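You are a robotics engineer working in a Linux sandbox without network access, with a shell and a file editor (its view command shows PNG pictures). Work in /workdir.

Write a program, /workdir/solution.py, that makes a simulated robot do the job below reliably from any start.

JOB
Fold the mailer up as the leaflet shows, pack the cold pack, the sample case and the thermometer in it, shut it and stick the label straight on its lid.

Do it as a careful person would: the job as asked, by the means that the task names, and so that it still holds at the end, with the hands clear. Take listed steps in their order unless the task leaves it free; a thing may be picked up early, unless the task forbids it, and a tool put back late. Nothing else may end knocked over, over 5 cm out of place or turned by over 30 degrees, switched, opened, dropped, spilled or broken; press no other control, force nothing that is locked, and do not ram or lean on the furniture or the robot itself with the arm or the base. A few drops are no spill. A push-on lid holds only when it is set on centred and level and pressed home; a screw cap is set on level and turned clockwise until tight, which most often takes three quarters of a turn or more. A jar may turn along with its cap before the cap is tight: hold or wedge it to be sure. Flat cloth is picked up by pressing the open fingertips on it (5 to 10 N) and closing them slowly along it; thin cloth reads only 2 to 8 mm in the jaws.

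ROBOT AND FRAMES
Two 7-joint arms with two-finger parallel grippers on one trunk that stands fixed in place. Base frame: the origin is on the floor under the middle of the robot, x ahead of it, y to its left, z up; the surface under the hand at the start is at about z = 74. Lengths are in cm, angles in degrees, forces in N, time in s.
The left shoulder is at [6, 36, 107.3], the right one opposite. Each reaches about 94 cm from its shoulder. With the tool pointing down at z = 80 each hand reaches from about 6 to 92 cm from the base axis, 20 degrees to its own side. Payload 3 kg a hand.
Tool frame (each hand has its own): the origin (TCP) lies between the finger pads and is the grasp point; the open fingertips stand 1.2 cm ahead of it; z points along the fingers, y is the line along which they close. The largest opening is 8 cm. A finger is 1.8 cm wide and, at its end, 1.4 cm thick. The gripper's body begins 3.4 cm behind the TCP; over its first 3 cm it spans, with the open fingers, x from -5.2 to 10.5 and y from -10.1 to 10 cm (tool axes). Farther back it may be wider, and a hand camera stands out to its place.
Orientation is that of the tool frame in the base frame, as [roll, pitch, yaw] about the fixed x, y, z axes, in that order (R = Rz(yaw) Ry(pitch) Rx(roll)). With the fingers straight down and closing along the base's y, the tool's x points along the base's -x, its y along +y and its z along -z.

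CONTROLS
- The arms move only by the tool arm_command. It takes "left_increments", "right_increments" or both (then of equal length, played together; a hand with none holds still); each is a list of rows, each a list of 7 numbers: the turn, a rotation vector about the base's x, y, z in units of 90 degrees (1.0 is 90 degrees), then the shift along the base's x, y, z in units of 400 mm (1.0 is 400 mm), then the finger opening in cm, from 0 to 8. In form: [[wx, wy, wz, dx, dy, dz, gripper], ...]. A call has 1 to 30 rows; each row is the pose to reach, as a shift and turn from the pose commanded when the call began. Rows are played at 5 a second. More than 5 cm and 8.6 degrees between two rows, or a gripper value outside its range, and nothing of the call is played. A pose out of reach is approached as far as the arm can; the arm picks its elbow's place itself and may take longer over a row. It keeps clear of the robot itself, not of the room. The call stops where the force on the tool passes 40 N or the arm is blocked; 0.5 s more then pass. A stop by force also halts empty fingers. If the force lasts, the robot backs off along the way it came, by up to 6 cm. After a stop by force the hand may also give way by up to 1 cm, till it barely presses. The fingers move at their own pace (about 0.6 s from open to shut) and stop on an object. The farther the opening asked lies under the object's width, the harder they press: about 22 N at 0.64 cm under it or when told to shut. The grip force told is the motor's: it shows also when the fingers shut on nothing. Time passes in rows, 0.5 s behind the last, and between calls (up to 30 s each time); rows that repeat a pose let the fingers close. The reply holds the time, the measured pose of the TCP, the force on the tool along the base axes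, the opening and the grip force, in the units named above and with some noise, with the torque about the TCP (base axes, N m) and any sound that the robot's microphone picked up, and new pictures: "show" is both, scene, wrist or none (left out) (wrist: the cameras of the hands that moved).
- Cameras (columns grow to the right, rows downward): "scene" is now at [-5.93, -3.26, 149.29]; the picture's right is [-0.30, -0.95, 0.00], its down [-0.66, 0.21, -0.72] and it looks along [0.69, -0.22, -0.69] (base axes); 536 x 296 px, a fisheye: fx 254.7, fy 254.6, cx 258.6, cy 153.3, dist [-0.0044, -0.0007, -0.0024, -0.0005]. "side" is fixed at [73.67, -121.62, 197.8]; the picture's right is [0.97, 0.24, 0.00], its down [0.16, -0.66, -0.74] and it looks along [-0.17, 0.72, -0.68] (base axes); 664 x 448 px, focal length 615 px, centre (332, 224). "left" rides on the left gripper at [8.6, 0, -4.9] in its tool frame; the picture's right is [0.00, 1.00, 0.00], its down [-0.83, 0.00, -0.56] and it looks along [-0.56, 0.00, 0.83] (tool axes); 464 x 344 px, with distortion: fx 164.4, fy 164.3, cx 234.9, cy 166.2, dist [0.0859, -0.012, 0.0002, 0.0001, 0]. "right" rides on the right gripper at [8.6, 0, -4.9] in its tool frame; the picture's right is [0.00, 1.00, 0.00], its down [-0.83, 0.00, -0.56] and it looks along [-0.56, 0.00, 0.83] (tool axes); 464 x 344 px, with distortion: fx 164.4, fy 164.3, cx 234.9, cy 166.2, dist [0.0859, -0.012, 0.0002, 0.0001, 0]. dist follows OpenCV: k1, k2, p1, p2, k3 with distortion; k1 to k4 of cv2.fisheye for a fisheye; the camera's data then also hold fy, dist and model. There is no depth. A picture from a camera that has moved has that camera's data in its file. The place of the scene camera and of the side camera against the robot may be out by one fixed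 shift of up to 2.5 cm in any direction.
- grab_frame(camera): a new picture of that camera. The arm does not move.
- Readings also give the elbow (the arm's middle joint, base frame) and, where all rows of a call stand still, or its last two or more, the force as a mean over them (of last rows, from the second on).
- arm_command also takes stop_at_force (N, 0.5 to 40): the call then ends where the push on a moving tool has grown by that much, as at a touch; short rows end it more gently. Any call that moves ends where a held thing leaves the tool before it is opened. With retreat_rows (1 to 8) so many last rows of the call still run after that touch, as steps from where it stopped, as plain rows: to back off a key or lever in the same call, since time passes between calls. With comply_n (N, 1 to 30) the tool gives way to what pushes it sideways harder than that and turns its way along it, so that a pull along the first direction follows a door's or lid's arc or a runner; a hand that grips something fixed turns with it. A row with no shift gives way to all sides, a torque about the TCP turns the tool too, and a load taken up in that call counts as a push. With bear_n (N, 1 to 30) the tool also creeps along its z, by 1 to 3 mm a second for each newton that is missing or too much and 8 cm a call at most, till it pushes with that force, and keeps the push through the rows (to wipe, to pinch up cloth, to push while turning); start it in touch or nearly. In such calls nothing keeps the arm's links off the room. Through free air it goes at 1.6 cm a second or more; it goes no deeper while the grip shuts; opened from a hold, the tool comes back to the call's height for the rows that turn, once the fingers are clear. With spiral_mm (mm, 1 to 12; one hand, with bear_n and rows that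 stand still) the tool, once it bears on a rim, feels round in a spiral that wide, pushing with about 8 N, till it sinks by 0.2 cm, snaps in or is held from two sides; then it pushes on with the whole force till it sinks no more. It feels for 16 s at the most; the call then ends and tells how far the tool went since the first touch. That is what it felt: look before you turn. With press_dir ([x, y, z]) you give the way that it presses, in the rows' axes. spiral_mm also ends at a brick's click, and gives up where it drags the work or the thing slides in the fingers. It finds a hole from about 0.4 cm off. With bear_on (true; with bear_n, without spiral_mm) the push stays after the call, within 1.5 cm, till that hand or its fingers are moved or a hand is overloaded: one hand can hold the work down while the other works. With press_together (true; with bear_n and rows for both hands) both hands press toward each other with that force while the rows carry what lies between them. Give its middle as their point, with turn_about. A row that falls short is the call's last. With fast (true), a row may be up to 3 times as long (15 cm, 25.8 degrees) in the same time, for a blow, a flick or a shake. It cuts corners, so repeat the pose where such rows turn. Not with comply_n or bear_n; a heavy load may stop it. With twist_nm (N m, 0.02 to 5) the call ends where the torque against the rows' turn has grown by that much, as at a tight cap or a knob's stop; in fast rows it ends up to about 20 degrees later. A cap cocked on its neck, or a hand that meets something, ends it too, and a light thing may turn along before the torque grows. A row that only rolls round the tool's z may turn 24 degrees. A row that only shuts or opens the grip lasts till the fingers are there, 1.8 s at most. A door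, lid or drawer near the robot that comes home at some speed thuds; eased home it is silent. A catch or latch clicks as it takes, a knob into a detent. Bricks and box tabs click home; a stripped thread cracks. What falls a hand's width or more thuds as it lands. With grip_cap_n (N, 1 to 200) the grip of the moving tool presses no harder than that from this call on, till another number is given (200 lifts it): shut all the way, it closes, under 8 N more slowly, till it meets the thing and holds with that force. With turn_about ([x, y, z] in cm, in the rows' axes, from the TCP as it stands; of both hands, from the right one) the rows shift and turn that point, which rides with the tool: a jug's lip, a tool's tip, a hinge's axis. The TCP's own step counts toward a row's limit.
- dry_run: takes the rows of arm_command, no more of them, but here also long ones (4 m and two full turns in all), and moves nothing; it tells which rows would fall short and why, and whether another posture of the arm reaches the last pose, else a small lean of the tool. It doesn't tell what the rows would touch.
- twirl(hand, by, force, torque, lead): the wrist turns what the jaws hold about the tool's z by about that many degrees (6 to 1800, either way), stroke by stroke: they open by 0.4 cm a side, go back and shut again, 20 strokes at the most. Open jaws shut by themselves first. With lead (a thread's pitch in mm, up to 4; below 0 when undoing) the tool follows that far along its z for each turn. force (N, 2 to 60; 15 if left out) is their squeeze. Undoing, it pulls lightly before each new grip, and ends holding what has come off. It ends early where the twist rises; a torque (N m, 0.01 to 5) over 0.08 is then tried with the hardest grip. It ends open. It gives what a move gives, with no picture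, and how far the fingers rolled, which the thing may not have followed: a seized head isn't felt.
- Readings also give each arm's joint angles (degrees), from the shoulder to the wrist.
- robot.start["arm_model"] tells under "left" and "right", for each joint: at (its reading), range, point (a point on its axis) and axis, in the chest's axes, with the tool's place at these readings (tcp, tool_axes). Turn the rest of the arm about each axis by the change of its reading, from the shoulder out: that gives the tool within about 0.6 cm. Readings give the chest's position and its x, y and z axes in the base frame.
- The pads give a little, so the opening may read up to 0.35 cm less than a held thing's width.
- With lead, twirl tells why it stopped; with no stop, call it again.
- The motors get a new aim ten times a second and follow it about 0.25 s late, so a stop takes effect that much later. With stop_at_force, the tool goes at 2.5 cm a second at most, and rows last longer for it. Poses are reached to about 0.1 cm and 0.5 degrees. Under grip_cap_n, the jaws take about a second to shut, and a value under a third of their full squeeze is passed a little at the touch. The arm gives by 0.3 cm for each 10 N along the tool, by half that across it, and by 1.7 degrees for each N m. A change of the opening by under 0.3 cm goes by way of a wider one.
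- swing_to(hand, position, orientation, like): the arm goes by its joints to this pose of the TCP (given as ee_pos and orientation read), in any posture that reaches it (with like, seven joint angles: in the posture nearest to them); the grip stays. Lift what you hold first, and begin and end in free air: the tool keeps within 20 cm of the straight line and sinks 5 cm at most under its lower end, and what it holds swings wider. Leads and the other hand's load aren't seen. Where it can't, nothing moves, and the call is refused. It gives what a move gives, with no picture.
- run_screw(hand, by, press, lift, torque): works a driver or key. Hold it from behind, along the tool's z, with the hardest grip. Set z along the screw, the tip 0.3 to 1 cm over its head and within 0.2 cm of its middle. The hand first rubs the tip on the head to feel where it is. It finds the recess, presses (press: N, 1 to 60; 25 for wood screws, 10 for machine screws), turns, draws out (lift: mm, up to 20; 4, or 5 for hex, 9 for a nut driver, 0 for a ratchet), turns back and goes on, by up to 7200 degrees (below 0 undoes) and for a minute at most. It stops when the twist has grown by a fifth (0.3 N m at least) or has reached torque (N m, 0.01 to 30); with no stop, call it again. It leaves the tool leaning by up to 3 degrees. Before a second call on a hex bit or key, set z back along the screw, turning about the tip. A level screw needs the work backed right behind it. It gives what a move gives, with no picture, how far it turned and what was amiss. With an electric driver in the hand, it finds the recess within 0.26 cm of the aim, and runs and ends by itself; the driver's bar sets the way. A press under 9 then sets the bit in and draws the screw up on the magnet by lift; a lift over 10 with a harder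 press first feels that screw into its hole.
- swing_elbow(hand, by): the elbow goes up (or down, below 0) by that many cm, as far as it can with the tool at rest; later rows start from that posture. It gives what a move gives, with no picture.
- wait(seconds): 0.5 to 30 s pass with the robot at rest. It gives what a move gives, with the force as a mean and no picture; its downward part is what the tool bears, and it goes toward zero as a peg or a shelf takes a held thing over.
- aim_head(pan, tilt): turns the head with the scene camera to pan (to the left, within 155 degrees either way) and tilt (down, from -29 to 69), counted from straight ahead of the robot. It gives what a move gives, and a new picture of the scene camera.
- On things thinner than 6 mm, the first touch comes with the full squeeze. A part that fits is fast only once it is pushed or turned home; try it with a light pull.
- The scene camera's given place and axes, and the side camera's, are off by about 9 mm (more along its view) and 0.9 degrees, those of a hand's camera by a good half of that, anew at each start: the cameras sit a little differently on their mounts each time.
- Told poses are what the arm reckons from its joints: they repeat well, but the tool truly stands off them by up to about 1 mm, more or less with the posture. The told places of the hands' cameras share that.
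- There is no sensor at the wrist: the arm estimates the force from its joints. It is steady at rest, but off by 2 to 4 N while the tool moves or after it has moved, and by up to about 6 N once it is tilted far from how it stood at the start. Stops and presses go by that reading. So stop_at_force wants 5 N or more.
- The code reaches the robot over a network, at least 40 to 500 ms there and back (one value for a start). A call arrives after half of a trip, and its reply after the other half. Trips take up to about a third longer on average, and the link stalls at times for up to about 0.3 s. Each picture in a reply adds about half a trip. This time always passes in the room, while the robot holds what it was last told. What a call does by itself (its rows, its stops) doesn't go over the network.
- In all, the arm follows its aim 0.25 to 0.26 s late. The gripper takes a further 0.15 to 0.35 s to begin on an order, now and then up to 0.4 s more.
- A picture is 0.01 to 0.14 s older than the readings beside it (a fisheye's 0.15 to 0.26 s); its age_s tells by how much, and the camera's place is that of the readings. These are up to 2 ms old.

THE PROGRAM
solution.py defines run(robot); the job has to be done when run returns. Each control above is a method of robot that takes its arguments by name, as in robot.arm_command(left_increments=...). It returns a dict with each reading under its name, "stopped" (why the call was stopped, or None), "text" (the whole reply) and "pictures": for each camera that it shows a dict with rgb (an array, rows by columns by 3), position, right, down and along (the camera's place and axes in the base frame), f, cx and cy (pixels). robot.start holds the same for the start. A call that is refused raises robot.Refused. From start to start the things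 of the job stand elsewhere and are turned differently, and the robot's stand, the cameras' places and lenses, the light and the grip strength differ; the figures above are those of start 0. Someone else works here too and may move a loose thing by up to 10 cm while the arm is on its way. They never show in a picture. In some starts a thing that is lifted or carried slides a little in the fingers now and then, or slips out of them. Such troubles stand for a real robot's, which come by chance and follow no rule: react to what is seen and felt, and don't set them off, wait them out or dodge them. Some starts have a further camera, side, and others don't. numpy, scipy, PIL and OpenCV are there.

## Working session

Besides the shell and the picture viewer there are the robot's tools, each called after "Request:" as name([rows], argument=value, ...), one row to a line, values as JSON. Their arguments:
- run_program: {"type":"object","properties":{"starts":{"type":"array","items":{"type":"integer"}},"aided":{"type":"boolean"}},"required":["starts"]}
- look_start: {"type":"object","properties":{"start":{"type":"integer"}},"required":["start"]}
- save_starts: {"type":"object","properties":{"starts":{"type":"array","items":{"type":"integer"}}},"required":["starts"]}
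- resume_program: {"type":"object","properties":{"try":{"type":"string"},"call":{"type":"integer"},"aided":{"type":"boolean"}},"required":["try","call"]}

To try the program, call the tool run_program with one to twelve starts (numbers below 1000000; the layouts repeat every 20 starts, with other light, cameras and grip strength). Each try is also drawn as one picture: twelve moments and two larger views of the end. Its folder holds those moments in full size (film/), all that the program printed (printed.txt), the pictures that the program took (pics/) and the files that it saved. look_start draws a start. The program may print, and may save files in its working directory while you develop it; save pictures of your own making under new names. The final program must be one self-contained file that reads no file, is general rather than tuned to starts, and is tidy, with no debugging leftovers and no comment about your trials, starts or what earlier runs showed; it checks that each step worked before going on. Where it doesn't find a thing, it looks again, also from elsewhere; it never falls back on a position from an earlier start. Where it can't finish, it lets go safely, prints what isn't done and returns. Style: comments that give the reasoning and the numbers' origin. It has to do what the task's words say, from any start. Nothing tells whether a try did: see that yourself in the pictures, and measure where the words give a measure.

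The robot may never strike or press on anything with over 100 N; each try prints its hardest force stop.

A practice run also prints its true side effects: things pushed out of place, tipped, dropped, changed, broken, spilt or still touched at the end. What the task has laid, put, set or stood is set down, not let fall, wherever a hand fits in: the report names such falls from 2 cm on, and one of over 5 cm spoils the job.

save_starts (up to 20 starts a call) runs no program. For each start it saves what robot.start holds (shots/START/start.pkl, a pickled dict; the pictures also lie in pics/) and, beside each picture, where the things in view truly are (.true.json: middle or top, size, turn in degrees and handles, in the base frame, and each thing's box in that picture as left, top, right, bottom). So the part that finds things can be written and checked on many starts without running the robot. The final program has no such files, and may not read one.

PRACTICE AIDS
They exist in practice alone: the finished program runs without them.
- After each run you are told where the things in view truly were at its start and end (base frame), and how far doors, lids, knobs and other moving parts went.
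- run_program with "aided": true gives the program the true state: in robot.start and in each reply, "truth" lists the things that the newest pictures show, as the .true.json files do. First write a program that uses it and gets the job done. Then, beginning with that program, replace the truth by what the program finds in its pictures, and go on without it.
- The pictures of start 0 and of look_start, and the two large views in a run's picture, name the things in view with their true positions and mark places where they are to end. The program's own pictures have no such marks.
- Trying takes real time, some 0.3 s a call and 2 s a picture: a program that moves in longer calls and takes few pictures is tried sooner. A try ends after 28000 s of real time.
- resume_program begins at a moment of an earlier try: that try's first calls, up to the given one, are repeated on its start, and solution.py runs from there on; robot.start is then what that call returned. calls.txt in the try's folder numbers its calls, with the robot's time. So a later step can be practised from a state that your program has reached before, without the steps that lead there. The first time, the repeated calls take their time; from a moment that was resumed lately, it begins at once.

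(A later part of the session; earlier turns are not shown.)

Request:
run_program(starts=[105,107,120,121,124,126,128,132,136,138], aided=true)

```text
start 105: the program ran to its end; ended at 443 s after 267 calls; force stops 1, the hardest at 40 N; side effects: none; picture: runs/095_start105/film.png
truly, at the start (base frame, cm): mailer middle [37.0, -1.4, 74.1], turned -85.0 degrees; cold pack middle [48.1, 35.5, 74.9], turned -144.0 degrees; mailer inside top [37.4, -1.4, 74.3], turned -85.0 degrees; sample case middle [34.5, 32.2, 75.0], turned -101.0 degrees; thermometer middle [57.7, 28.6, 74.8], turned -161.0 degrees; label middle [60.8, -24.7, 81.5], turned -81.0 degrees; mailer back wall middle [46.5, -0.6, 74.1], turned to -0.0 degrees (shut 90.0, open 0.0); mailer right back ear middle [47.4, -13.5, 74.1], turned to 0.0 degrees (shut 90.0, open 0.0); mailer lid middle [55.8, 0.1, 74.1], turned to -0.0 degrees (shut 90.0, open 0.0); mailer right lid wing middle [56.9, -11.4, 74.1], turned to 0.0 degrees (shut 90.0, open 0.0); mailer right outer wall middle [38.0, -14.9, 74.1], turned to 0.0 degrees (shut 90.0, open 0.0); mailer right wall top middle [38.3, -18.3, 74.1], turned to 0.0 degrees (shut 90.0, open 0.0); mailer left back ear middle [45.3, 12.2, 74.1], turned to 0.0 degrees (shut 90.0, open 0.0); mailer tuck flap middle [64.8, 0.8, 74.1], turned to -0.0 degrees (shut 90.0, open 0.0); mailer left lid wing middle [55.0, 11.6, 74.1], turned to 0.0 degrees (shut 90.0, open 0.0); mailer right inner wall middle [38.6, -21.8, 74.1], turned to 0.0 degrees (shut 90.0, open 0.0)
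truly, at the end (base frame, cm): mailer middle [43.7, 0.2, 74.1], turned -90.0 degrees; cold pack middle [61.2, 39.7, 74.9], turned -144.0 degrees; mailer inside top [44.1, 0.2, 74.3], turned -90.0 degrees; sample case middle [73.1, 32.0, 75.0], turned -100.0 degrees; thermometer middle [68.1, 22.7, 74.8], turned -162.0 degrees; label middle [60.8, -24.7, 81.5], turned -81.0 degrees; mailer left lid wing middle [57.0, 11.9, 84.8], turned to 0.3 degrees (shut 90.0, open 0.0); mailer right lid wing middle [57.2, -11.2, 84.8], turned to 0.1 degrees (shut 90.0, open 0.0); mailer left inner wall middle [43.6, 20.6, 74.2], turned to -0.0 degrees (shut 90.0, open 0.0); mailer right inner wall middle [43.9, -20.2, 74.2], turned to -0.1 degrees (shut 90.0, open 0.0); label feeder middle [64.3, -24.2, 77.7], turned -81.0 degrees; mailer left back ear middle [51.7, 13.1, 76.7], turned to 0.0 degrees (shut 90.0, open 0.0); mailer left wall top middle [43.6, 17.2, 74.2], turned to -0.0 degrees (shut 90.0, open 0.0); mailer right wall top middle [43.9, -16.8, 74.2], turned to -0.3 degrees (shut 90.0, open 0.0); mailer right back ear middle [51.9, -12.6, 76.7], turned to 0.0 degrees (shut 90.0, open 0.0); mailer left outer wall middle [43.6, 13.7, 74.2], turned to 0.0 degrees (shut 90.0, open 0.0)
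truly, parts that move: mailer back wall turns from 90 (shut) to 0 (open) degrees: -0 at the start, -0.1 to 136.4 on the way, 56.9 at the end; mailer right back ear turns from 90 (shut) to 0 (open) degrees: 0 at the start, 0 to 0.1 on the way, 0 at the end; mailer lid turns from 90 (shut) to 0 (open) degrees: -0 at the start, -0 to 1.9 on the way, -0 at the end; mailer right lid wing turns from 90 (shut) to 0 (open) degrees: 0 at the start, 0 to 0.1 on the way, 0.1 at the end; mailer right outer wall turns from 90 (shut) to 0 (open) degrees: 0 at the start, -3.1 to 0.5 on the way, 0.2 at the end; mailer right wall top turns from 90 (shut) to 0 (open) degrees: 0 at the start, -0.3 to 0 on the way, -0.3 at the end; mailer left back ear turns from 90 (shut) to 0 (open) degrees: 0 at the start, 0 to 0.1 on the way, 0 at the end; mailer tuck flap turns from 90 (shut) to 0 (open) degrees: -0 at the start, -0 to 0.1 on the way, 0.1 at the end

start 107: the program ran to its end; ended at 1194 s after 676 calls; force stops 2, the hardest at 40 N; side effects: none; picture: runs/095_start107/film.png
truly, at the start (base frame, cm): mailer middle [33.6, -3.4, 74.1], turned -101.0 degrees; cold pack middle [55.7, 29.5, 74.9], turned 17.0 degrees; mailer inside top [34.0, -3.5, 74.3], turned -101.0 degrees; sample case middle [29.0, 49.3, 75.0], turned -103.0 degrees; thermometer middle [27.1, 37.9, 74.8], turned 59.0 degrees; label middle [35.1, -34.9, 81.5], turned -88.0 degrees; mailer lid middle [52.2, -7.0, 74.1], turned to -0.0 degrees (shut 90.0, open 0.0); mailer tuck flap middle [61.1, -8.7, 74.1], turned to -0.0 degrees (shut 90.0, open 0.0); mailer right lid wing middle [50.2, -18.4, 74.1], turned to 0.0 degrees (shut 90.0, open 0.0); mailer back wall middle [43.0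, -5.3, 74.1], turned to -0.0 degrees (shut 90.0, open 0.0); mailer left lid wing middle [54.5, 4.3, 74.1], turned to 0.0 degrees (shut 90.0, open 0.0); mailer right back ear middle [40.5, -17.9, 74.1], turned to 0.0 degrees (shut 90.0, open 0.0); mailer left back ear middle [45.3, 7.4, 74.1], turned to 0.0 degrees (shut 90.0, open 0.0); mailer leaflet middle [79.6, 0.0, 87.3], turned -90.0 degrees; mailer left inner wall middle [37.5, 16.6, 74.1], turned to 0.0 degrees (shut 90.0, open 0.0); mailer right outer wall middle [31.1, -16.7, 74.1], turned to 0.0 degrees (shut 90.0, open 0.0)
truly, at the end (base frame, cm): mailer middle [47.8, -3.3, 74.1], turned -90.0 degrees; cold pack middle [47.7, -8.1, 75.2], turned 90.0 degrees; mailer inside top [48.2, -3.3, 74.3], turned -90.0 degrees; sample case middle [47.3, 1.5, 75.3], turned -91.0 degrees; thermometer middle [47.8, -3.3, 75.1], turned 88.0 degrees; label middle [47.5, -4.5, 80.4], turned -90.0 degrees; label feeder middle [38.6, -34.8, 77.7], turned -88.0 degrees; mailer right wall top middle [47.8, -13.3, 80.5], turned to 88.3 degrees (shut 90.0, open 0.0); mailer right outer wall middle [47.8, -13.6, 77.3], turned to 89.5 degrees (shut 90.0, open 0.0); mailer right lid wing middle [48.0, -12.5, 77.9], turned to 89.8 degrees (shut 90.0, open 0.0); mailer right front ear middle [44.1, -13.2, 77.3], turned to 89.5 degrees (shut 90.0, open 0.0); mailer right inner wall middle [47.8, -12.9, 77.4], turned to 91.0 degrees (shut 90.0, open 0.0); mailer right back ear middle [51.3, -13.3, 77.2], turned to 89.6 degrees (shut 90.0, open 0.0); mailer left wall top middle [47.9, 6.8, 80.5], turned to 85.0 degrees (shut 90.0, open 0.0); mailer left outer wall middle [47.9, 7.1, 77.3], turned to 89.6 degrees (shut 90.0, open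 0.0); mailer left front ear middle [44.2, 6.8, 77.3], turned to 89.5 degrees (shut 90.0, open 0.0)
truly, parts that move: mailer lid turns from 90 (shut) to 0 (open) degrees: -0 at the start, -1.7 to 93 on the way, 93 at the end; mailer tuck flap turns from 90 (shut) to 0 (open) degrees: -0 at the start, -0.1 to 105.2 on the way, 86.4 at the end; mailer right lid wing turns from 90 (shut) to 0 (open) degrees: 0 at the start, 0 to 169.8 on the way, 89.8 at the end; mailer back wall turns from 90 (shut) to 0 (open) degrees: -0 at the start, -0 to 136.4 on the way, 89.2 at the end; mailer left lid wing turns from 90 (shut) to 0 (open) degrees: 0 at the start, 0 to 168.1 on the way, 90 at the end; mailer right back ear turns from 90 (shut) to 0 (open) degrees: 0 at the start, 0 to 164.5 on the way, 89.6 at the end; mailer left back ear turns from 90 (shut) to 0 (open) degrees: 0 at the start, 0 to 170.6 on the way, 89.6 at the end; mailer left inner wall turns from 90 (shut) to 0 (open) degrees: 0 at the start, 0 to 110.7 on the way, 94.4 at the end

start 120: the program ran to its end; ended at 1109 s after 649 calls; force stops 2, the hardest at 40 N; side effects: none; picture: runs/095_start120/film.png
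truly, at the start (base frame, cm): mailer middle [49.9, 4.4, 74.1], turned 162.0 degrees; cold pack middle [59.8, 40.0, 74.9], turned -135.0 degrees; mailer inside top [49.7, 4.0, 74.3], turned 162.0 degrees; sample case middle [45.7, 44.7, 75.0], turned -59.0 degrees; thermometer middle [53.7, 23.0, 74.8], turned 170.0 degrees; label middle [50.3, -37.3, 81.5], turned -69.0 degrees; mailer left lid wing middle [55.0, -17.3, 74.1], turned to 0.0 degrees (shut 90.0, open 0.0); mailer left back ear middle [59.2, -8.5, 74.1], turned to 0.0 degrees (shut 90.0, open 0.0); mailer back wall middle [46.9, -4.7, 74.1], turned to -0.0 degrees (shut 90.0, open 0.0); mailer lid middle [44.1, -13.6, 74.1], turned to 0.0 degrees (shut 90.0, open 0.0); mailer left outer wall middle [62.7, 0.3, 74.1], turned to 0.0 degrees (shut 90.0, open 0.0); mailer tuck flap middle [41.3, -22.2, 74.1], turned to -0.0 degrees (shut 90.0, open 0.0); mailer right front ear middle [40.5, 17.3, 74.1], turned to -0.0 degrees (shut 90.0, open 0.0); mailer left wall top middle [66.0, -0.8, 74.1], turned to 0.0 degrees (shut 90.0, open 0.0); mailer right lid wing middle [33.0, -10.2, 74.1], turned to 0.0 degrees (shut 90.0, open 0.0); mailer left inner wall middle [69.3, -1.8, 74.1], turned to 0.0 degrees (shut 90.0, open 0.0)
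truly, at the end (base frame, cm): mailer middle [48.2, -3.5, 74.1], turned -90.0 degrees; cold pack middle [48.9, -8.5, 75.2], turned -90.0 degrees; mailer inside top [48.6, -3.5, 74.3], turned -90.0 degrees; sample case middle [48.6, 1.2, 75.3], turned 90.0 degrees; thermometer middle [48.6, -3.5, 75.1], turned 90.0 degrees; label middle [48.0, -4.8, 80.4], turned -89.0 degrees; label feeder middle [53.6, -36.1, 77.7], turned -69.0 degrees; mailer right wall top middle [48.3, -13.5, 80.5], turned to 86.5 degrees (shut 90.0, open 0.0); mailer right outer wall middle [48.3, -13.9, 77.3], turned to 89.6 degrees (shut 90.0, open 0.0); mailer right lid wing middle [48.4, -12.7, 77.9], turned to 90.0 degrees (shut 90.0, open 0.0); mailer right inner wall middle [48.3, -13.2, 77.4], turned to 92.9 degrees (shut 90.0, open 0.0); mailer right front ear middle [44.7, -13.5, 77.2], turned to 89.6 degrees (shut 90.0, open 0.0); mailer right back ear middle [51.8, -13.5, 77.2], turned to 89.6 degrees (shut 90.0, open 0.0); mailer left wall top middle [48.2, 6.5, 80.5], turned to 85.2 degrees (shut 90.0, open 0.0); mailer left outer wall middle [48.2, 6.8, 77.3], turned to 89.6 degrees (shut 90.0, open 0.0); mailer lid middle [48.5, -3.5, 80.2], turned to 92.7 degrees (shut 90.0, open 0.0)
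truly, parts that move: mailer left lid wing turns from 90 (shut) to 0 (open) degrees: 0 at the start, 0 to 165.3 on the way, 89.1 at the end; mailer left back ear turns from 90 (shut) to 0 (open) degrees: 0 at the start, 0 to 168.7 on the way, 89.6 at the end; mailer back wall turns from 90 (shut) to 0 (open) degrees: -0 at the start, -0 to 136 on the way, 89.4 at the end; mailer lid turns from 90 (shut) to 0 (open) degrees: 0 at the start, -2.2 to 92.7 on the way, 92.7 at the end; mailer left outer wall turns from 90 (shut) to 0 (open) degrees: 0 at the start, -0.6 to 93.8 on the way, 89.6 at the end; mailer tuck flap turns from 90 (shut) to 0 (open) degrees: -0 at the start, -0.1 to 106.1 on the way, 86.7 at the end; mailer right front ear turns from 90 (shut) to 0 (open) degrees: -0 at the start, -0 to 172 on the way, 89.6 at the end; mailer left wall top turns from 90 (shut) to 0 (open) degrees: 0 at the start, 0 to 98.1 on the way, 85.2 at the end

start 121: the program ran to its end; ended at 1020 s after 588 calls; force stops 0; side effects: none; picture: runs/095_start121/film.png
truly, at the start (base frame, cm): mailer middle [39.5, -2.0, 74.1], turned -118.0 degrees; cold pack middle [60.0, 33.8, 74.9], turned 33.0 degrees; mailer inside top [39.8, -2.2, 74.3], turned -118.0 degrees; sample case middle [40.0, 28.3, 75.0], turned -10.0 degrees; thermometer middle [44.4, 43.6, 74.8], turned 95.0 degrees; label middle [51.0, -34.4, 81.5], turned -114.0 degrees; mailer tuck flap middle [64.1, -15.3, 74.1], turned to -0.0 degrees (shut 90.0, open 0.0); mailer lid middle [56.2, -11.0, 74.1], turned to -0.0 degrees (shut 90.0, open 0.0); mailer left lid wing middle [61.7, -0.9, 74.1], turned to 0.0 degrees (shut 90.0, open 0.0); mailer right lid wing middle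 [50.8, -21.2, 74.1], turned to 0.0 degrees (shut 90.0, open 0.0); mailer back wall middle [47.9, -6.5, 74.1], turned to -0.0 degrees (shut 90.0, open 0.0); mailer leaflet middle [84.6, 0.0, 87.3], turned -90.0 degrees; label feeder middle [54.3, -35.8, 77.7], turned -114.0 degrees; mailer left back ear middle [53.9, 4.8, 74.1], turned to 0.0 degrees (shut 90.0, open 0.0); mailer right back ear middle [41.7, -17.8, 74.1], turned to 0.0 degrees (shut 90.0, open 0.0); mailer left inner wall middle [49.2, 16.0, 74.1], turned to 0.0 degrees (shut 90.0, open 0.0)
truly, at the end (base frame, cm): mailer middle [48.0, -2.9, 74.1], turned -89.0 degrees; cold pack middle [48.8, -7.7, 75.2], turned 92.0 degrees; mailer inside top [48.4, -2.8, 74.3], turned -89.0 degrees; sample case middle [48.3, 2.0, 75.3], turned 91.0 degrees; thermometer middle [48.5, -2.7, 75.1], turned -90.0 degrees; label middle [48.1, -4.4, 80.4], turned -90.0 degrees; label feeder middle [54.3, -35.8, 77.7], turned -114.0 degrees; mailer right wall top middle [48.2, -12.9, 80.5], turned to 89.1 degrees (shut 90.0, open 0.0); mailer right outer wall middle [48.2, -13.2, 77.3], turned to 89.5 degrees (shut 90.0, open 0.0); mailer right front ear middle [44.4, -12.9, 77.4], turned to 89.5 degrees (shut 90.0, open 0.0); mailer right lid wing middle [48.5, -12.1, 77.9], turned to 89.1 degrees (shut 90.0, open 0.0); mailer right inner wall middle [48.2, -12.5, 77.4], turned to 90.3 degrees (shut 90.0, open 0.0); mailer right back ear middle [51.8, -12.8, 77.3], turned to 89.5 degrees (shut 90.0, open 0.0); mailer left wall top middle [47.8, 7.2, 80.5], turned to 84.9 degrees (shut 90.0, open 0.0); mailer left outer wall middle [47.8, 7.5, 77.3], turned to 89.6 degrees (shut 90.0, open 0.0); mailer left front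 ear middle [44.0, 7.1, 77.4], turned to 89.5 degrees (shut 90.0, open 0.0)
truly, parts that move: mailer tuck flap turns from 90 (shut) to 0 (open) degrees: -0 at the start, -0 to 107 on the way, 85.4 at the end; mailer lid turns from 90 (shut) to 0 (open) degrees: -0 at the start, -1.6 to 93.8 on the way, 93.8 at the end; mailer left lid wing turns from 90 (shut) to 0 (open) degrees: 0 at the start, 0 to 165.5 on the way, 89.4 at the end; mailer right lid wing turns from 90 (shut) to 0 (open) degrees: 0 at the start, 0 to 165.7 on the way, 89.1 at the end; mailer back wall turns from 90 (shut) to 0 (open) degrees: -0 at the start, -0 to 136 on the way, 88.3 at the end; mailer left back ear turns from 90 (shut) to 0 (open) degrees: 0 at the start, 0 to 168.5 on the way, 89.6 at the end; mailer right back ear turns from 90 (shut) to 0 (open) degrees: 0 at the start, 0 to 163.3 on the way, 89.5 at the end; mailer left inner wall turns from 90 (shut) to 0 (open) degrees: 0 at the start, 0 to 110.6 on the way, 94.5 at the end

start 124: the program ran to its end; ended at 1068 s after 629 calls; force stops 1, the hardest at 40 N; side effects: none; picture: runs/095_start124/film.png
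truly, at the start (base frame, cm): mailer middle [38.1, -4.2, 74.1], turned -112.0 degrees; cold pack middle [60.7, 26.3, 74.9], turned -154.0 degrees; mailer inside top [38.5, -4.4, 74.3], turned -112.0 degrees; sample case middle [42.6, 44.2, 75.0], turned 91.0 degrees; thermometer middle [42.0, 27.4, 74.8], turned 145.0 degrees; label middle [57.4, -38.0, 81.5], turned -80.0 degrees; mailer tuck flap middle [64.0, -14.9, 74.1], turned to -0.0 degrees (shut 90.0, open 0.0); mailer leaflet middle [84.6, 0.0, 87.3], turned -90.0 degrees; mailer lid middle [55.6, -11.4, 74.1], turned to -0.0 degrees (shut 90.0, open 0.0); label feeder middle [60.9, -37.4, 77.7], turned -80.0 degrees; mailer right lid wing middle [51.4, -22.2, 74.1], turned to 0.0 degrees (shut 90.0, open 0.0); mailer left lid wing middle [60.1, -0.8, 74.1], turned to 0.0 degrees (shut 90.0, open 0.0); mailer left inner wall middle [45.9, 14.7, 74.1], turned to 0.0 degrees (shut 90.0, open 0.0); mailer left wall top middle [44.6, 11.5, 74.1], turned to 0.0 degrees (shut 90.0, open 0.0); mailer back wall middle [47.0, -7.9, 74.1], turned to -0.0 degrees (shut 90.0, open 0.0); mailer left outer wall middle [43.2, 8.3, 74.1], turned to 0.0 degrees (shut 90.0, open 0.0)
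truly, at the end (base frame, cm): mailer middle [46.8, 0.3, 74.1], turned -90.0 degrees; cold pack middle [46.7, -4.5, 75.2], turned 90.0 degrees; mailer inside top [47.2, 0.3, 74.3], turned -90.0 degrees; sample case middle [47.0, 4.9, 75.3], turned 89.0 degrees; thermometer middle [46.8, 0.2, 75.1], turned 90.0 degrees; label middle [46.5, -1.2, 80.4], turned -89.0 degrees; label feeder middle [60.9, -37.4, 77.7], turned -80.0 degrees; mailer left wall top middle [46.8, 10.3, 80.5], turned to 84.2 degrees (shut 90.0, open 0.0); mailer right wall top middle [46.7, -9.7, 80.5], turned to 87.9 degrees (shut 90.0, open 0.0); mailer left outer wall middle [46.8, 10.6, 77.3], turned to 89.6 degrees (shut 90.0, open 0.0); mailer left lid wing middle [47.0, 9.5, 77.9], turned to 90.0 degrees (shut 90.0, open 0.0); mailer right outer wall middle [46.7, -10.1, 77.3], turned to 89.5 degrees (shut 90.0, open 0.0); mailer left front ear middle [43.0, 10.3, 77.4], turned to 89.5 degrees (shut 90.0, open 0.0); mailer left inner wall middle [46.8, 9.9, 77.4], turned to 95.1 degrees (shut 90.0, open 0.0); mailer left back ear middle [50.4, 10.3, 77.2], turned to 89.6 degrees (shut 90.0, open 0.0); mailer right lid wing middle [46.9, -8.9, 77.9], turned to 90.5 degrees (shut 90.0, open 0.0)
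truly, parts that move: mailer tuck flap turns from 90 (shut) to 0 (open) degrees: -0 at the start, -0.3 to 106.8 on the way, 86.5 at the end; mailer lid turns from 90 (shut) to 0 (open) degrees: -0 at the start, -1.4 to 92.8 on the way, 92.8 at the end; mailer right lid wing turns from 90 (shut) to 0 (open) degrees: 0 at the start, 0 to 165.7 on the way, 90.5 at the end; mailer left lid wing turns from 90 (shut) to 0 (open) degrees: 0 at the start, -1.4 to 168.4 on the way, 90 at the end; mailer left inner wall turns from 90 (shut) to 0 (open) degrees: 0 at the start, 0 to 110.2 on the way, 95.1 at the end; mailer left wall top turns from 90 (shut) to 0 (open) degrees: 0 at the start, 0 to 98.6 on the way, 84.2 at the end; mailer back wall turns from 90 (shut) to 0 (open) degrees: -0 at the start, -0 to 136.2 on the way, 89.4 at the end; mailer left outer wall turns from 90 (shut) to 0 (open) degrees: 0 at the start, -0.8 to 93.4 on the way, 89.6 at the end

start 126: the program ran to its end; ended at 1044 s after 603 calls; force stops 0; side effects: none; picture: runs/095_start126/film.png
truly, at the start (base frame, cm): mailer middle [52.3, -3.5, 74.1], turned -109.0 degrees; cold pack middle [63.7, 27.9, 74.9], turned -93.0 degrees; mailer inside top [52.6, -3.6, 74.3], turned -109.0 degrees; sample case middle [43.5, 34.8, 75.0], turned -151.0 degrees; thermometer middle [54.0, 37.6, 74.8], turned -83.0 degrees; label middle [63.7, -34.1, 81.5], turned -110.0 degrees; mailer right lid wing middle [66.6, -20.6, 74.1], turned to 0.0 degrees (shut 90.0, open 0.0); label feeder middle [67.0, -35.3, 77.7], turned -110.0 degrees; mailer right back ear middle [57.0, -18.7, 74.1], turned to 0.0 degrees (shut 90.0, open 0.0); mailer lid middle [70.2, -9.6, 74.1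], turned to -0.0 degrees (shut 90.0, open 0.0); mailer back wall middle [61.3, -6.6, 74.1], turned to -0.0 degrees (shut 90.0, open 0.0); mailer tuck flap middle [78.7, -12.5, 74.1], turned to -0.0 degrees (shut 90.0, open 0.0); mailer right outer wall middle [47.9, -16.3, 74.1], turned to 0.0 degrees (shut 90.0, open 0.0); mailer right wall top middle [46.8, -19.6, 74.1], turned to 0.0 degrees (shut 90.0, open 0.0); mailer right inner wall middle [45.7, -22.8, 74.1], turned to 0.0 degrees (shut 90.0, open 0.0); mailer left lid wing middle [74.0, 1.3, 74.1], turned to 0.0 degrees (shut 90.0, open 0.0)
truly, at the end (base frame, cm): mailer middle [47.8, -3.1, 74.1], turned -90.0 degrees; cold pack middle [48.1, -7.9, 75.2], turned 90.0 degrees; mailer inside top [48.2, -3.1, 74.3], turned -90.0 degrees; sample case middle [48.3, 1.8, 75.3], turned -90.0 degrees; thermometer middle [48.0, -3.0, 75.1], turned -89.0 degrees; label middle [47.3, -4.6, 80.4], turned -89.0 degrees; mailer right wall top middle [47.8, -13.2, 80.5], turned to 88.5 degrees (shut 90.0, open 0.0); mailer right outer wall middle [47.8, -13.5, 77.3], turned to 89.5 degrees (shut 90.0, open 0.0); mailer right lid wing middle [48.1, -12.4, 77.9], turned to 89.1 degrees (shut 90.0, open 0.0); mailer right front ear middle [44.0, -13.2, 77.4], turned to 89.5 degrees (shut 90.0, open 0.0); mailer right inner wall middle [47.8, -12.8, 77.4], turned to 90.9 degrees (shut 90.0, open 0.0); mailer right back ear middle [51.4, -13.1, 77.2], turned to 89.6 degrees (shut 90.0, open 0.0); label feeder middle [67.0, -35.3, 77.7], turned -110.0 degrees; mailer left wall top middle [47.7, 6.9, 80.5], turned to 85.1 degrees (shut 90.0, open 0.0); mailer left outer wall middle [47.7, 7.2, 77.3], turned to 89.6 degrees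 (shut 90.0, open 0.0); mailer left front ear middle [43.9, 6.9, 77.4], turned to 89.5 degrees (shut 90.0, open 0.0)
truly, parts that move: mailer right lid wing turns from 90 (shut) to 0 (open) degrees: 0 at the start, 0 to 165.2 on the way, 89.1 at the end; mailer right back ear turns from 90 (shut) to 0 (open) degrees: 0 at the start, 0 to 164.2 on the way, 89.6 at the end; mailer lid turns from 90 (shut) to 0 (open) degrees: -0 at the start, -1.3 to 93.4 on the way, 93.4 at the end; mailer back wall turns from 90 (shut) to 0 (open) degrees: -0 at the start, -0 to 135.9 on the way, 88.7 at the end; mailer tuck flap turns from 90 (shut) to 0 (open) degrees: -0 at the start, -0 to 107.3 on the way, 85.8 at the end; mailer right outer wall turns from 90 (shut) to 0 (open) degrees: 0 at the start, -0.5 to 90.5 on the way, 89.5 at the end; mailer right wall top turns from 90 (shut) to 0 (open) degrees: 0 at the start, 0 to 93.9 on the way, 88.5 at the end; mailer right inner wall turns from 90 (shut) to 0 (open) degrees: 0 at the start, 0 to 111.8 on the way, 90.9 at the end

start 128: the program ran to its end; ended at 1262 s after 723 calls; force stops 1, the hardest at 40 N; side effects: none; picture: runs/095_start128/film.png
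truly, at the start (base frame, cm): mailer middle [37.8, -4.3, 74.1], turned -78.0 degrees; cold pack middle [33.5, 32.3, 74.9], turned 127.0 degrees; mailer inside top [38.2, -4.2, 74.3], turned -78.0 degrees; sample case middle [51.3, 37.5, 75.0], turned -67.0 degrees; thermometer middle [43.9, 47.2, 74.8], turned -26.0 degrees; label middle [60.2, -28.3, 81.5], turned -61.0 degrees; mailer back wall middle [47.2, -2.3, 74.1], turned to -0.0 degrees (shut 90.0, open 0.0); mailer right back ear middle [49.7, -15.0, 74.1], turned to 0.0 degrees (shut 90.0, open 0.0); mailer lid middle [56.4, -0.4, 74.1], turned to -0.0 degrees (shut 90.0, open 0.0); mailer right lid wing middle [58.9, -11.7, 74.1], turned to 0.0 degrees (shut 90.0, open 0.0); mailer right outer wall middle [40.6, -17.5, 74.1], turned to 0.0 degrees (shut 90.0, open 0.0); mailer right wall top middle [41.3, -20.9, 74.1], turned to 0.0 degrees (shut 90.0, open 0.0); mailer right inner wall middle [42.1, -24.3, 74.1], turned to 0.0 degrees (shut 90.0, open 0.0); mailer left back ear middle [44.4, 10.2, 74.1], turned to 0.0 degrees (shut 90.0, open 0.0); mailer front wall middle [28.5, -6.3, 74.1], turned to 0.0 degrees (shut 90.0, open 0.0); mailer tuck flap middle [65.2, 1.5, 74.1], turned to -0.0 degrees (shut 90.0, open 0.0)
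truly, at the end (base frame, cm): mailer middle [47.6, -2.5, 74.1], turned -90.0 degrees; cold pack middle [47.9, -7.2, 75.2], turned -91.0 degrees; mailer inside top [48.0, -2.5, 74.3], turned -90.0 degrees; label middle [47.2, -4.1, 80.4], turned -89.0 degrees; mailer right wall top middle [47.5, -12.5, 80.5], turned to 89.9 degrees (shut 90.0, open 0.0); label feeder middle [63.3, -26.5, 77.7], turned -61.0 degrees; mailer right outer wall middle [47.5, -12.9, 77.3], turned to 89.5 degrees (shut 90.0, open 0.0); mailer right lid wing middle [47.8, -11.8, 77.9], turned to 89.1 degrees (shut 90.0, open 0.0); mailer right front ear middle [43.7, -12.5, 77.4], turned to 89.5 degrees (shut 90.0, open 0.0); mailer right inner wall middle [47.5, -12.2, 77.4], turned to 89.5 degrees (shut 90.0, open 0.0); mailer left wall top middle [47.6, 7.5, 80.5], turned to 84.4 degrees (shut 90.0, open 0.0); mailer left outer wall middle [47.6, 7.8, 77.3], turned to 89.6 degrees (shut 90.0, open 0.0); mailer left front ear middle [43.8, 7.5, 77.4], turned to 89.5 degrees (shut 90.0, open 0.0); mailer left lid wing middle [47.9, 6.7, 77.9], turned to 89.5 degrees (shut 90.0, open 0.0); mailer left inner wall middle [47.6, 7.1, 77.4], turned to 94.9 degrees (shut 90.0, open 0.0); mailer lid middle [47.9, -2.5, 80.2], turned to 93.7 degrees (shut 90.0, open 0.0)
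truly, parts that move: mailer back wall turns from 90 (shut) to 0 (open) degrees: -0 at the start, -0 to 136 on the way, 88.5 at the end; mailer right back ear turns from 90 (shut) to 0 (open) degrees: 0 at the start, 0 to 164.1 on the way, 89.5 at the end; mailer lid turns from 90 (shut) to 0 (open) degrees: -0 at the start, -2 to 93.7 on the way, 93.7 at the end; mailer right lid wing turns from 90 (shut) to 0 (open) degrees: 0 at the start, 0 to 166.5 on the way, 89.1 at the end; mailer right outer wall turns from 90 (shut) to 0 (open) degrees: 0 at the start, -0.7 to 90.5 on the way, 89.5 at the end; mailer right wall top turns from 90 (shut) to 0 (open) degrees: 0 at the start, 0 to 98.4 on the way, 89.9 at the end; mailer right inner wall turns from 90 (shut) to 0 (open) degrees: 0 at the start, 0 to 109.9 on the way, 89.5 at the end; mailer left back ear turns from 90 (shut) to 0 (open) degrees: 0 at the start, 0 to 171.7 on the way, 89.6 at the end

start 132: the program ran to its end; ended at 392 s after 234 calls; force stops 1, the hardest at 40 N; side effects: none; picture: runs/095_start132/film.png
truly, at the start (base frame, cm): mailer middle [39.2, 4.1, 74.1], turned -113.0 degrees; cold pack middle [48.0, 34.2, 74.9], turned 38.0 degrees; mailer inside top [39.6, 3.9, 74.3], turned -113.0 degrees; sample case middle [38.7, 44.4, 75.0], turned 85.0 degrees; thermometer middle [49.7, 47.3, 74.8], turned 38.0 degrees; label middle [61.5, -30.8, 81.5], turned -80.0 degrees; mailer leaflet middle [84.7, 1.3, 87.3], turned -91.0 degrees; mailer tuck flap middle [65.0, -6.9, 74.1], turned to -0.0 degrees (shut 90.0, open 0.0); mailer left lid wing middle [61.3, 7.2, 74.1], turned to 0.0 degrees (shut 90.0, open 0.0); mailer lid middle [56.7, -3.4, 74.1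], turned to -0.0 degrees (shut 90.0, open 0.0); mailer right lid wing middle [52.2, -14.0, 74.1], turned to 0.0 degrees (shut 90.0, open 0.0); mailer back wall middle [48.0, 0.3, 74.1], turned to -0.0 degrees (shut 90.0, open 0.0); mailer left back ear middle [53.0, 12.2, 74.1], turned to 0.0 degrees (shut 90.0, open 0.0); label feeder middle [65.0, -30.1, 77.7], turned -80.0 degrees; mailer right back ear middle [42.9, -11.4, 74.1], turned to 0.0 degrees (shut 90.0, open 0.0); mailer left outer wall middle [44.6, 16.5, 74.1], turned to 0.0 degrees (shut 90.0, open 0.0)
truly, at the end (base frame, cm): mailer middle [43.2, -2.6, 74.1], turned -89.0 degrees; cold pack middle [58.1, 37.9, 74.9], turned 38.0 degrees; mailer inside top [43.6, -2.6, 74.3], turned -89.0 degrees; sample case middle [38.7, 44.4, 75.0], turned 85.0 degrees; thermometer middle [49.7, 47.3, 74.8], turned 38.0 degrees; label middle [61.5, -30.8, 81.5], turned -80.0 degrees; mailer right lid wing middle [56.6, -14.1, 84.8], turned to 0.2 degrees (shut 90.0, open 0.0); mailer left lid wing middle [56.4, 9.0, 84.8], turned to 0.3 degrees (shut 90.0, open 0.0); mailer right inner wall middle [43.4, -23.1, 74.2], turned to -0.0 degrees (shut 90.0, open 0.0); mailer right back ear middle [51.4, -15.4, 76.7], turned to 0.0 degrees (shut 90.0, open 0.0); mailer right wall top middle [43.4, -19.6, 74.2], turned to -0.0 degrees (shut 90.0, open 0.0); label feeder middle [65.0, -30.1, 77.7], turned -80.0 degrees; mailer left inner wall middle [43.0, 17.8, 74.2], turned to -0.0 degrees (shut 90.0, open 0.0); mailer right outer wall middle [43.4, -16.1, 74.2], turned to 0.0 degrees (shut 90.0, open 0.0); mailer left wall top middle [43.0, 14.3, 74.2], turned to -0.0 degrees (shut 90.0, open 0.0); mailer tuck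 flap middle [61.4, -2.5, 92.2], turned to 0.1 degrees (shut 90.0, open 0.0)
truly, parts that move: mailer tuck flap turns from 90 (shut) to 0 (open) degrees: -0 at the start, -0 to 0.1 on the way, 0.1 at the end; mailer left lid wing turns from 90 (shut) to 0 (open) degrees: 0 at the start, 0 to 0.3 on the way, 0.3 at the end; mailer lid turns from 90 (shut) to 0 (open) degrees: -0 at the start, -0.1 to 1.8 on the way, -0 at the end; mailer right lid wing turns from 90 (shut) to 0 (open) degrees: 0 at the start, 0 to 0.2 on the way, 0.2 at the end; mailer back wall turns from 90 (shut) to 0 (open) degrees: -0 at the start, -0 to 136.3 on the way, 57 at the end; mailer left back ear turns from 90 (shut) to 0 (open) degrees: 0 at the start, 0 to 0.2 on the way, 0 at the end; mailer right back ear turns from 90 (shut) to 0 (open) degrees: 0 at the start, 0 to 0.2 on the way, 0 at the end; mailer left outer wall turns from 90 (shut) to 0 (open) degrees: 0 at the start, -0.1 to 0.3 on the way, 0.1 at the end

start 136: the program ran to its end; ended at 1085 s after 629 calls; force stops 0; side effects: none; picture: runs/095_start136/film.png
truly, at the start (base frame, cm): mailer middle [37.5, -0.7, 74.1], turned -99.0 degrees; cold pack middle [47.4, 38.6, 74.9], turned 95.0 degrees; mailer inside top [37.9, -0.8, 74.3], turned -99.0 degrees; sample case middle [30.0, 33.9, 75.0], turned 149.0 degrees; thermometer middle [27.8, 22.0, 74.8], turned 90.0 degrees; label middle [32.4, -32.3, 81.5], turned -129.0 degrees; mailer lid middle [56.3, -3.6, 74.1], turned to -0.0 degrees (shut 90.0, open 0.0); mailer right lid wing middle [54.6, -15.1, 74.1], turned to 0.0 degrees (shut 90.0, open 0.0); mailer back wall middle [47.0, -2.2, 74.1], turned to -0.0 degrees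 (shut 90.0, open 0.0); mailer right back ear middle [44.9, -14.9, 74.1], turned to 0.0 degrees (shut 90.0, open 0.0); mailer tuck flap middle [65.2, -5.0, 74.1], turned to -0.0 degrees (shut 90.0, open 0.0); mailer left lid wing middle [58.2, 7.8, 74.1], turned to 0.0 degrees (shut 90.0, open 0.0); mailer left back ear middle [48.8, 10.6, 74.1], turned to 0.0 degrees (shut 90.0, open 0.0); mailer right outer wall middle [35.5, -14.0, 74.1], turned to 0.0 degrees (shut 90.0, open 0.0); mailer leaflet middle [79.7, -0.3, 87.3], turned -91.0 degrees; mailer right wall top middle [34.9, -17.5, 74.1], turned to 0.0 degrees (shut 90.0, open 0.0)
truly, at the end (base frame, cm): mailer middle [47.8, -3.0, 74.1], turned -89.0 degrees; cold pack middle [48.3, -7.8, 75.2], turned -87.0 degrees; mailer inside top [48.2, -3.0, 74.3], turned -89.0 degrees; thermometer middle [48.5, -3.1, 75.1], turned -89.0 degrees; label middle [47.7, -4.6, 80.4], turned -87.0 degrees; label feeder middle [35.1, -34.6, 77.7], turned -129.0 degrees; mailer right wall top middle [48.0, -13.0, 80.5], turned to 89.8 degrees (shut 90.0, open 0.0); mailer right outer wall middle [48.0, -13.4, 77.3], turned to 89.5 degrees (shut 90.0, open 0.0); mailer right front ear middle [44.2, -13.1, 77.4], turned to 89.5 degrees (shut 90.0, open 0.0); mailer right lid wing middle [48.3, -12.2, 77.9], turned to 90.1 degrees (shut 90.0, open 0.0); mailer right inner wall middle [48.0, -12.6, 77.4], turned to 89.6 degrees (shut 90.0, open 0.0); mailer left wall top middle [47.6, 7.0, 80.5], turned to 85.8 degrees (shut 90.0, open 0.0); mailer left outer wall middle [47.6, 7.3, 77.3], turned to 89.6 degrees (shut 90.0, open 0.0); mailer left front ear middle [43.7, 6.9, 77.4], turned to 89.5 degrees (shut 90.0, open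 0.0); mailer left lid wing middle [47.8, 6.2, 77.9], turned to 90.3 degrees (shut 90.0, open 0.0); mailer left inner wall middle [47.6, 6.6, 77.4], turned to 93.5 degrees (shut 90.0, open 0.0)
truly, parts that move: mailer lid turns from 90 (shut) to 0 (open) degrees: -0 at the start, -1.5 to 93.4 on the way, 93.4 at the end; mailer right lid wing turns from 90 (shut) to 0 (open) degrees: 0 at the start, 0 to 167.8 on the way, 90.1 at the end; mailer back wall turns from 90 (shut) to 0 (open) degrees: -0 at the start, -0 to 136 on the way, 88.7 at the end; mailer right back ear turns from 90 (shut) to 0 (open) degrees: 0 at the start, 0 to 163.3 on the way, 89.6 at the end; mailer tuck flap turns from 90 (shut) to 0 (open) degrees: -0 at the start, -0 to 106.9 on the way, 85.8 at the end; mailer left lid wing turns from 90 (shut) to 0 (open) degrees: 0 at the start, 0 to 172 on the way, 90.3 at the end; mailer left back ear turns from 90 (shut) to 0 (open) degrees: 0 at the start, 0 to 169.6 on the way, 89.5 at the end; mailer right outer wall turns from 90 (shut) to 0 (open) degrees: 0 at the start, -0.6 to 90.5 on the way, 89.5 at the end

start 138: the program ran to its end; ended at 1274 s after 624 calls; force stops 0; side effects: none; picture: runs/095_start138/film.png
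truly, at the start (base frame, cm): mailer middle [39.9, 3.3, 74.1], turned -88.0 degrees; cold pack middle [38.3, 47.2, 74.9], turned 113.0 degrees; mailer inside top [40.3, 3.3, 74.3], turned -88.0 degrees; sample case middle [56.4, 30.3, 75.0], turned 134.0 degrees; thermometer middle [36.6, 33.5, 74.8], turned 62.0 degrees; label middle [60.3, -27.2, 81.5], turned -114.0 degrees; mailer right lid wing middle [59.4, -7.4, 74.1], turned to 0.0 degrees (shut 90.0, open 0.0); mailer right back ear middle [49.8, -9.1, 74.1], turned to 0.0 degrees (shut 90.0, open 0.0); label feeder middle [63.5, -28.6, 77.7], turned -114.0 degrees; mailer lid middle [58.8, 4.1, 74.1], turned to 0.0 degrees (shut 90.0, open 0.0); mailer leaflet middle [83.6, -1.7, 87.3], turned -92.0 degrees; mailer back wall middle [49.5, 3.7, 74.1], turned to -0.0 degrees (shut 90.0, open 0.0); mailer right wall top middle [40.6, -13.7, 74.1], turned to 0.0 degrees (shut 90.0, open 0.0); mailer right outer wall middle [40.5, -10.2, 74.1], turned to 0.0 degrees (shut 90.0, open 0.0); mailer right inner wall middle [40.8, -17.1, 74.1], turned to 0.0 degrees (shut 90.0, open 0.0); mailer tuck flap middle [67.8, 4.5, 74.1], turned to -0.0 degrees (shut 90.0, open 0.0)
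truly, at the end (base frame, cm): mailer middle [47.8, -2.4, 74.1], turned -91.0 degrees; cold pack middle [47.8, -7.3, 75.2], turned 90.0 degrees; mailer inside top [48.2, -2.4, 74.3], turned -91.0 degrees; sample case middle [47.9, 2.3, 75.3], turned -89.0 degrees; thermometer middle [48.1, -2.4, 75.1], turned 91.0 degrees; label middle [47.5, -3.9, 80.4], turned -90.0 degrees; mailer right wall top middle [47.7, -12.4, 80.5], turned to 88.1 degrees (shut 90.0, open 0.0); label feeder middle [63.6, -28.6, 77.7], turned -114.0 degrees; mailer right outer wall middle [47.7, -12.8, 77.3], turned to 89.5 degrees (shut 90.0, open 0.0); mailer right lid wing middle [48.0, -11.6, 77.9], turned to 89.3 degrees (shut 90.0, open 0.0); mailer right front ear middle [43.9, -12.4, 77.4], turned to 89.5 degrees (shut 90.0, open 0.0); mailer right inner wall middle [47.7, -12.1, 77.4], turned to 91.3 degrees (shut 90.0, open 0.0); mailer right back ear middle [51.3, -12.5, 77.2], turned to 89.6 degrees (shut 90.0, open 0.0); mailer left wall top middle [47.9, 7.6, 80.5], turned to 84.2 degrees (shut 90.0, open 0.0); mailer left outer wall middle [47.9, 7.9, 77.3], turned to 89.6 degrees (shut 90.0, open 0.0); mailer left front ear middle [44.1, 7.6, 77.4], turned to 89.5 degrees (shut 90.0, open 0.0)
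truly, parts that move: mailer right lid wing turns from 90 (shut) to 0 (open) degrees: 0 at the start, 0 to 168.5 on the way, 89.3 at the end; mailer right back ear turns from 90 (shut) to 0 (open) degrees: 0 at the start, 0 to 163.7 on the way, 89.6 at the end; mailer lid turns from 90 (shut) to 0 (open) degrees: 0 at the start, -1.2 to 93.4 on the way, 93.4 at the end; mailer back wall turns from 90 (shut) to 0 (open) degrees: -0 at the start, -0 to 136.3 on the way, 88.7 at the end; mailer right wall top turns from 90 (shut) to 0 (open) degrees: 0 at the start, -0.1 to 98 on the way, 88.1 at the end; mailer right outer wall turns from 90 (shut) to 0 (open) degrees: 0 at the start, -1.1 to 90.6 on the way, 89.5 at the end; mailer right inner wall turns from 90 (shut) to 0 (open) degrees: 0 at the start, -0.1 to 110.8 on the way, 91.3 at the end; mailer tuck flap turns from 90 (shut) to 0 (open) degrees: -0 at the start, -0 to 106.8 on the way, 85.8 at the end
```

```bash
cd /workdir; cp -r src src_095; cat dev/sum.sh; H=10 W=150 dev/sum.sh
```

```text
#!/bin/bash
# failures of the newest call, briefly
cd /workdir; n=${R:-$(ls runs | tail -1 | cut -d_ -f1)}; for d in runs/${n}_*; do echo "## $d: $(grep '^==' $d/log.txt | tail -1)"; grep -vE '^  k|^  table|^==|click, click|^PRINT A try|^  fit|^  inspect' $d/log.txt | sed -E 's/ (move|together|travel|f|call|_answer):[0-9]+//g; s/\(the readings are from after the stop\)//; s/; the commanded pose is now the measured one//' | cut -c1-${W:-190} | head -${H:-10}; done; date +%T
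## runs/095_start105: == 3 fold the back wall call 249 t=418
   TEXT 181 fold_back_wall:1388 stopped in row 26 (right hand): the force on the tool passed its limit at 40 N 
FAIL Failed('the arm stopped: stopped in row 26 (right hand): the force on the tool passed its limit at 40 N ') fold_back_wall:1388
  truth BW=55 FW=81 [42.2, 0.2, 74.2] -90.0
FAIL Failed('the mailer is not clearly in sight') fold_back_wall:1378 hold_for:1285 take_front:1238 approach:1208 watch:1192
  truth BW=57 FW=30 [43.7, 0.2, 74.1] -90.0
FAIL Failed('the mailer is not clearly in sight') fold_back_wall:1378 hold_for:1285 take_front:1238 approach:1208 watch:1192
  truth BW=57 FW=30 [43.7, 0.2, 74.1] -90.0
FAIL Failed('the mailer is not clearly in sight') fold_back_wall:1378 hold_for:1285 take_front:1238 approach:1208 watch:1192
  truth BW=57 FW=30 [43.7, 0.2, 74.1] -90.0
FAIL Failed('the mailer is not clearly in sight') fold_back_wall:1378 hold_for:1285 take_front:1238 approach:1208 watch:1192
## runs/095_start107: == 20 take the hands away call 672 t=1188
   TEXT 40 make_way:1728 stopped in row 2 (left hand): the held thing left the tool
   TEXT 42 make_way:1728 stopped in row 2 (left hand): the force on the tool passed its limit at 40 N 
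FAIL Failed('the arm stopped: stopped in row 2 (left hand): the force on the tool passed its limit at 40 N ') make_way:1728 shift:663
  truth [33.6, -3.4, 74.1] -101.0
   TEXT 105 lift_front_wall:1357 stopped in row 2 (left hand): the force on the tool passed its limit at 40 N 
   TEXT 366 lock_side:1557 roll_flap:1458 stopped in row 13 (right hand): the held thing left the tool
## runs/095_start120: == 20 take the hands away call 645 t=1104
   TEXT 84 lift_front_wall:1358 stopped in row 5 (right hand): the force on the tool passed its limit at 40 N 
   TEXT 382 roll_flap:1459 seat_tabs:1497 stopped in row 4 (right hand): the held thing left the tool
   TEXT 386 roll_flap:1459 seat_tabs:1501 stopped in row 2 (left hand): the force on the tool passed its limit at 40 N 
## runs/095_start121: == 20 take the hands away call 584 t=1014
   TEXT 314 lock_side:1557 roll_flap:1458 stopped in row 19 (right hand): the held thing left the tool
   TEXT 316 roll_flap:1459 seat_tabs:1497 stopped (right hand): the held thing left the tool
## runs/095_start124: == 20 take the hands away call 625 t=1063
   TEXT 100 lift_front_wall:1357 stopped in row 2 (left hand): the force on the tool passed its limit at 40 N 
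## runs/095_start126: == 20 take the hands away call 599 t=1038
## runs/095_start128: == 20 take the hands away call 719 t=1257
   TEXT 96 lift_front_wall:1357 stopped in row 4 (left hand): the force on the tool passed its limit at 40 N 
   TEXT 484 pack:1767 approach:1211 heard: thud | stopped in row 6 (left hand): the held thing left the tool
FAIL Failed('the sample case is not in the fingers') pack:1768 feel_item:1691
  truth BW=86 FW=88 LBE=90 LFE=90 LIW=94 LOW=90 LWT=85 RBE=90 RFE=90 RIW=88 ROW=90 RWT=91 [47.8, -2.2, 74.1] -90.0
## runs/095_start132: == 3 fold the back wall call 215 t=365
   TEXT 144 fold_back_wall:1388 stopped in row 26 (right hand): the force on the tool passed its limit at 40 N 
FAIL Failed('the arm stopped: stopped in row 26 (right hand): the force on the tool passed its limit at 40 N ') fold_back_wall:1388
  truth BW=55 FW=80 [41.9, -2.7, 74.2] -89.0
FAIL Failed('the mailer is not clearly in sight') fold_back_wall:1378 hold_for:1285 take_front:1238 approach:1208 watch:1192
  truth BW=57 FW=31 [43.2, -2.6, 74.1] -89.0
FAIL Failed('the mailer is not clearly in sight') fold_back_wall:1378 hold_for:1285 take_front:1238 approach:1208 watch:1192
  truth BW=57 FW=31 [43.2, -2.6, 74.1] -89.0
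FAIL Failed('the mailer is not clearly in sight') fold_back_wall:1378 hold_for:1285 take_front:1238 approach:1208 watch:1192
  truth BW=57 FW=31 [43.2, -2.6, 74.1] -89.0
FAIL Failed('the mailer is not clearly in sight') fold_back_wall:1378 hold_for:1285 take_front:1238 approach:1208 watch:1192
## runs/095_start136: == 20 take the hands away call 625 t=1080
FAIL Failed('the fingers met nothing') pack:1761 pick:1674 draw_out:1663 press:714
  truth BW=86 FW=87 LBE=90 LFE=90 LIW=93 LOW=90 LWT=87 RBE=90 RFE=90 RIW=88 ROW=90 RWT=91 [47.9, -3.0, 74.1] -90.0
## runs/095_start138: == 20 take the hands away call 620 t=1267
   TEXT 344 lock_side:1557 roll_flap:1458 stopped in row 5 (right hand): the held thing left the tool
   TEXT 345 lock_side:1557 roll_flap:1458 stopped in row 1 (right hand): the held thing left the tool
06:51:44
```

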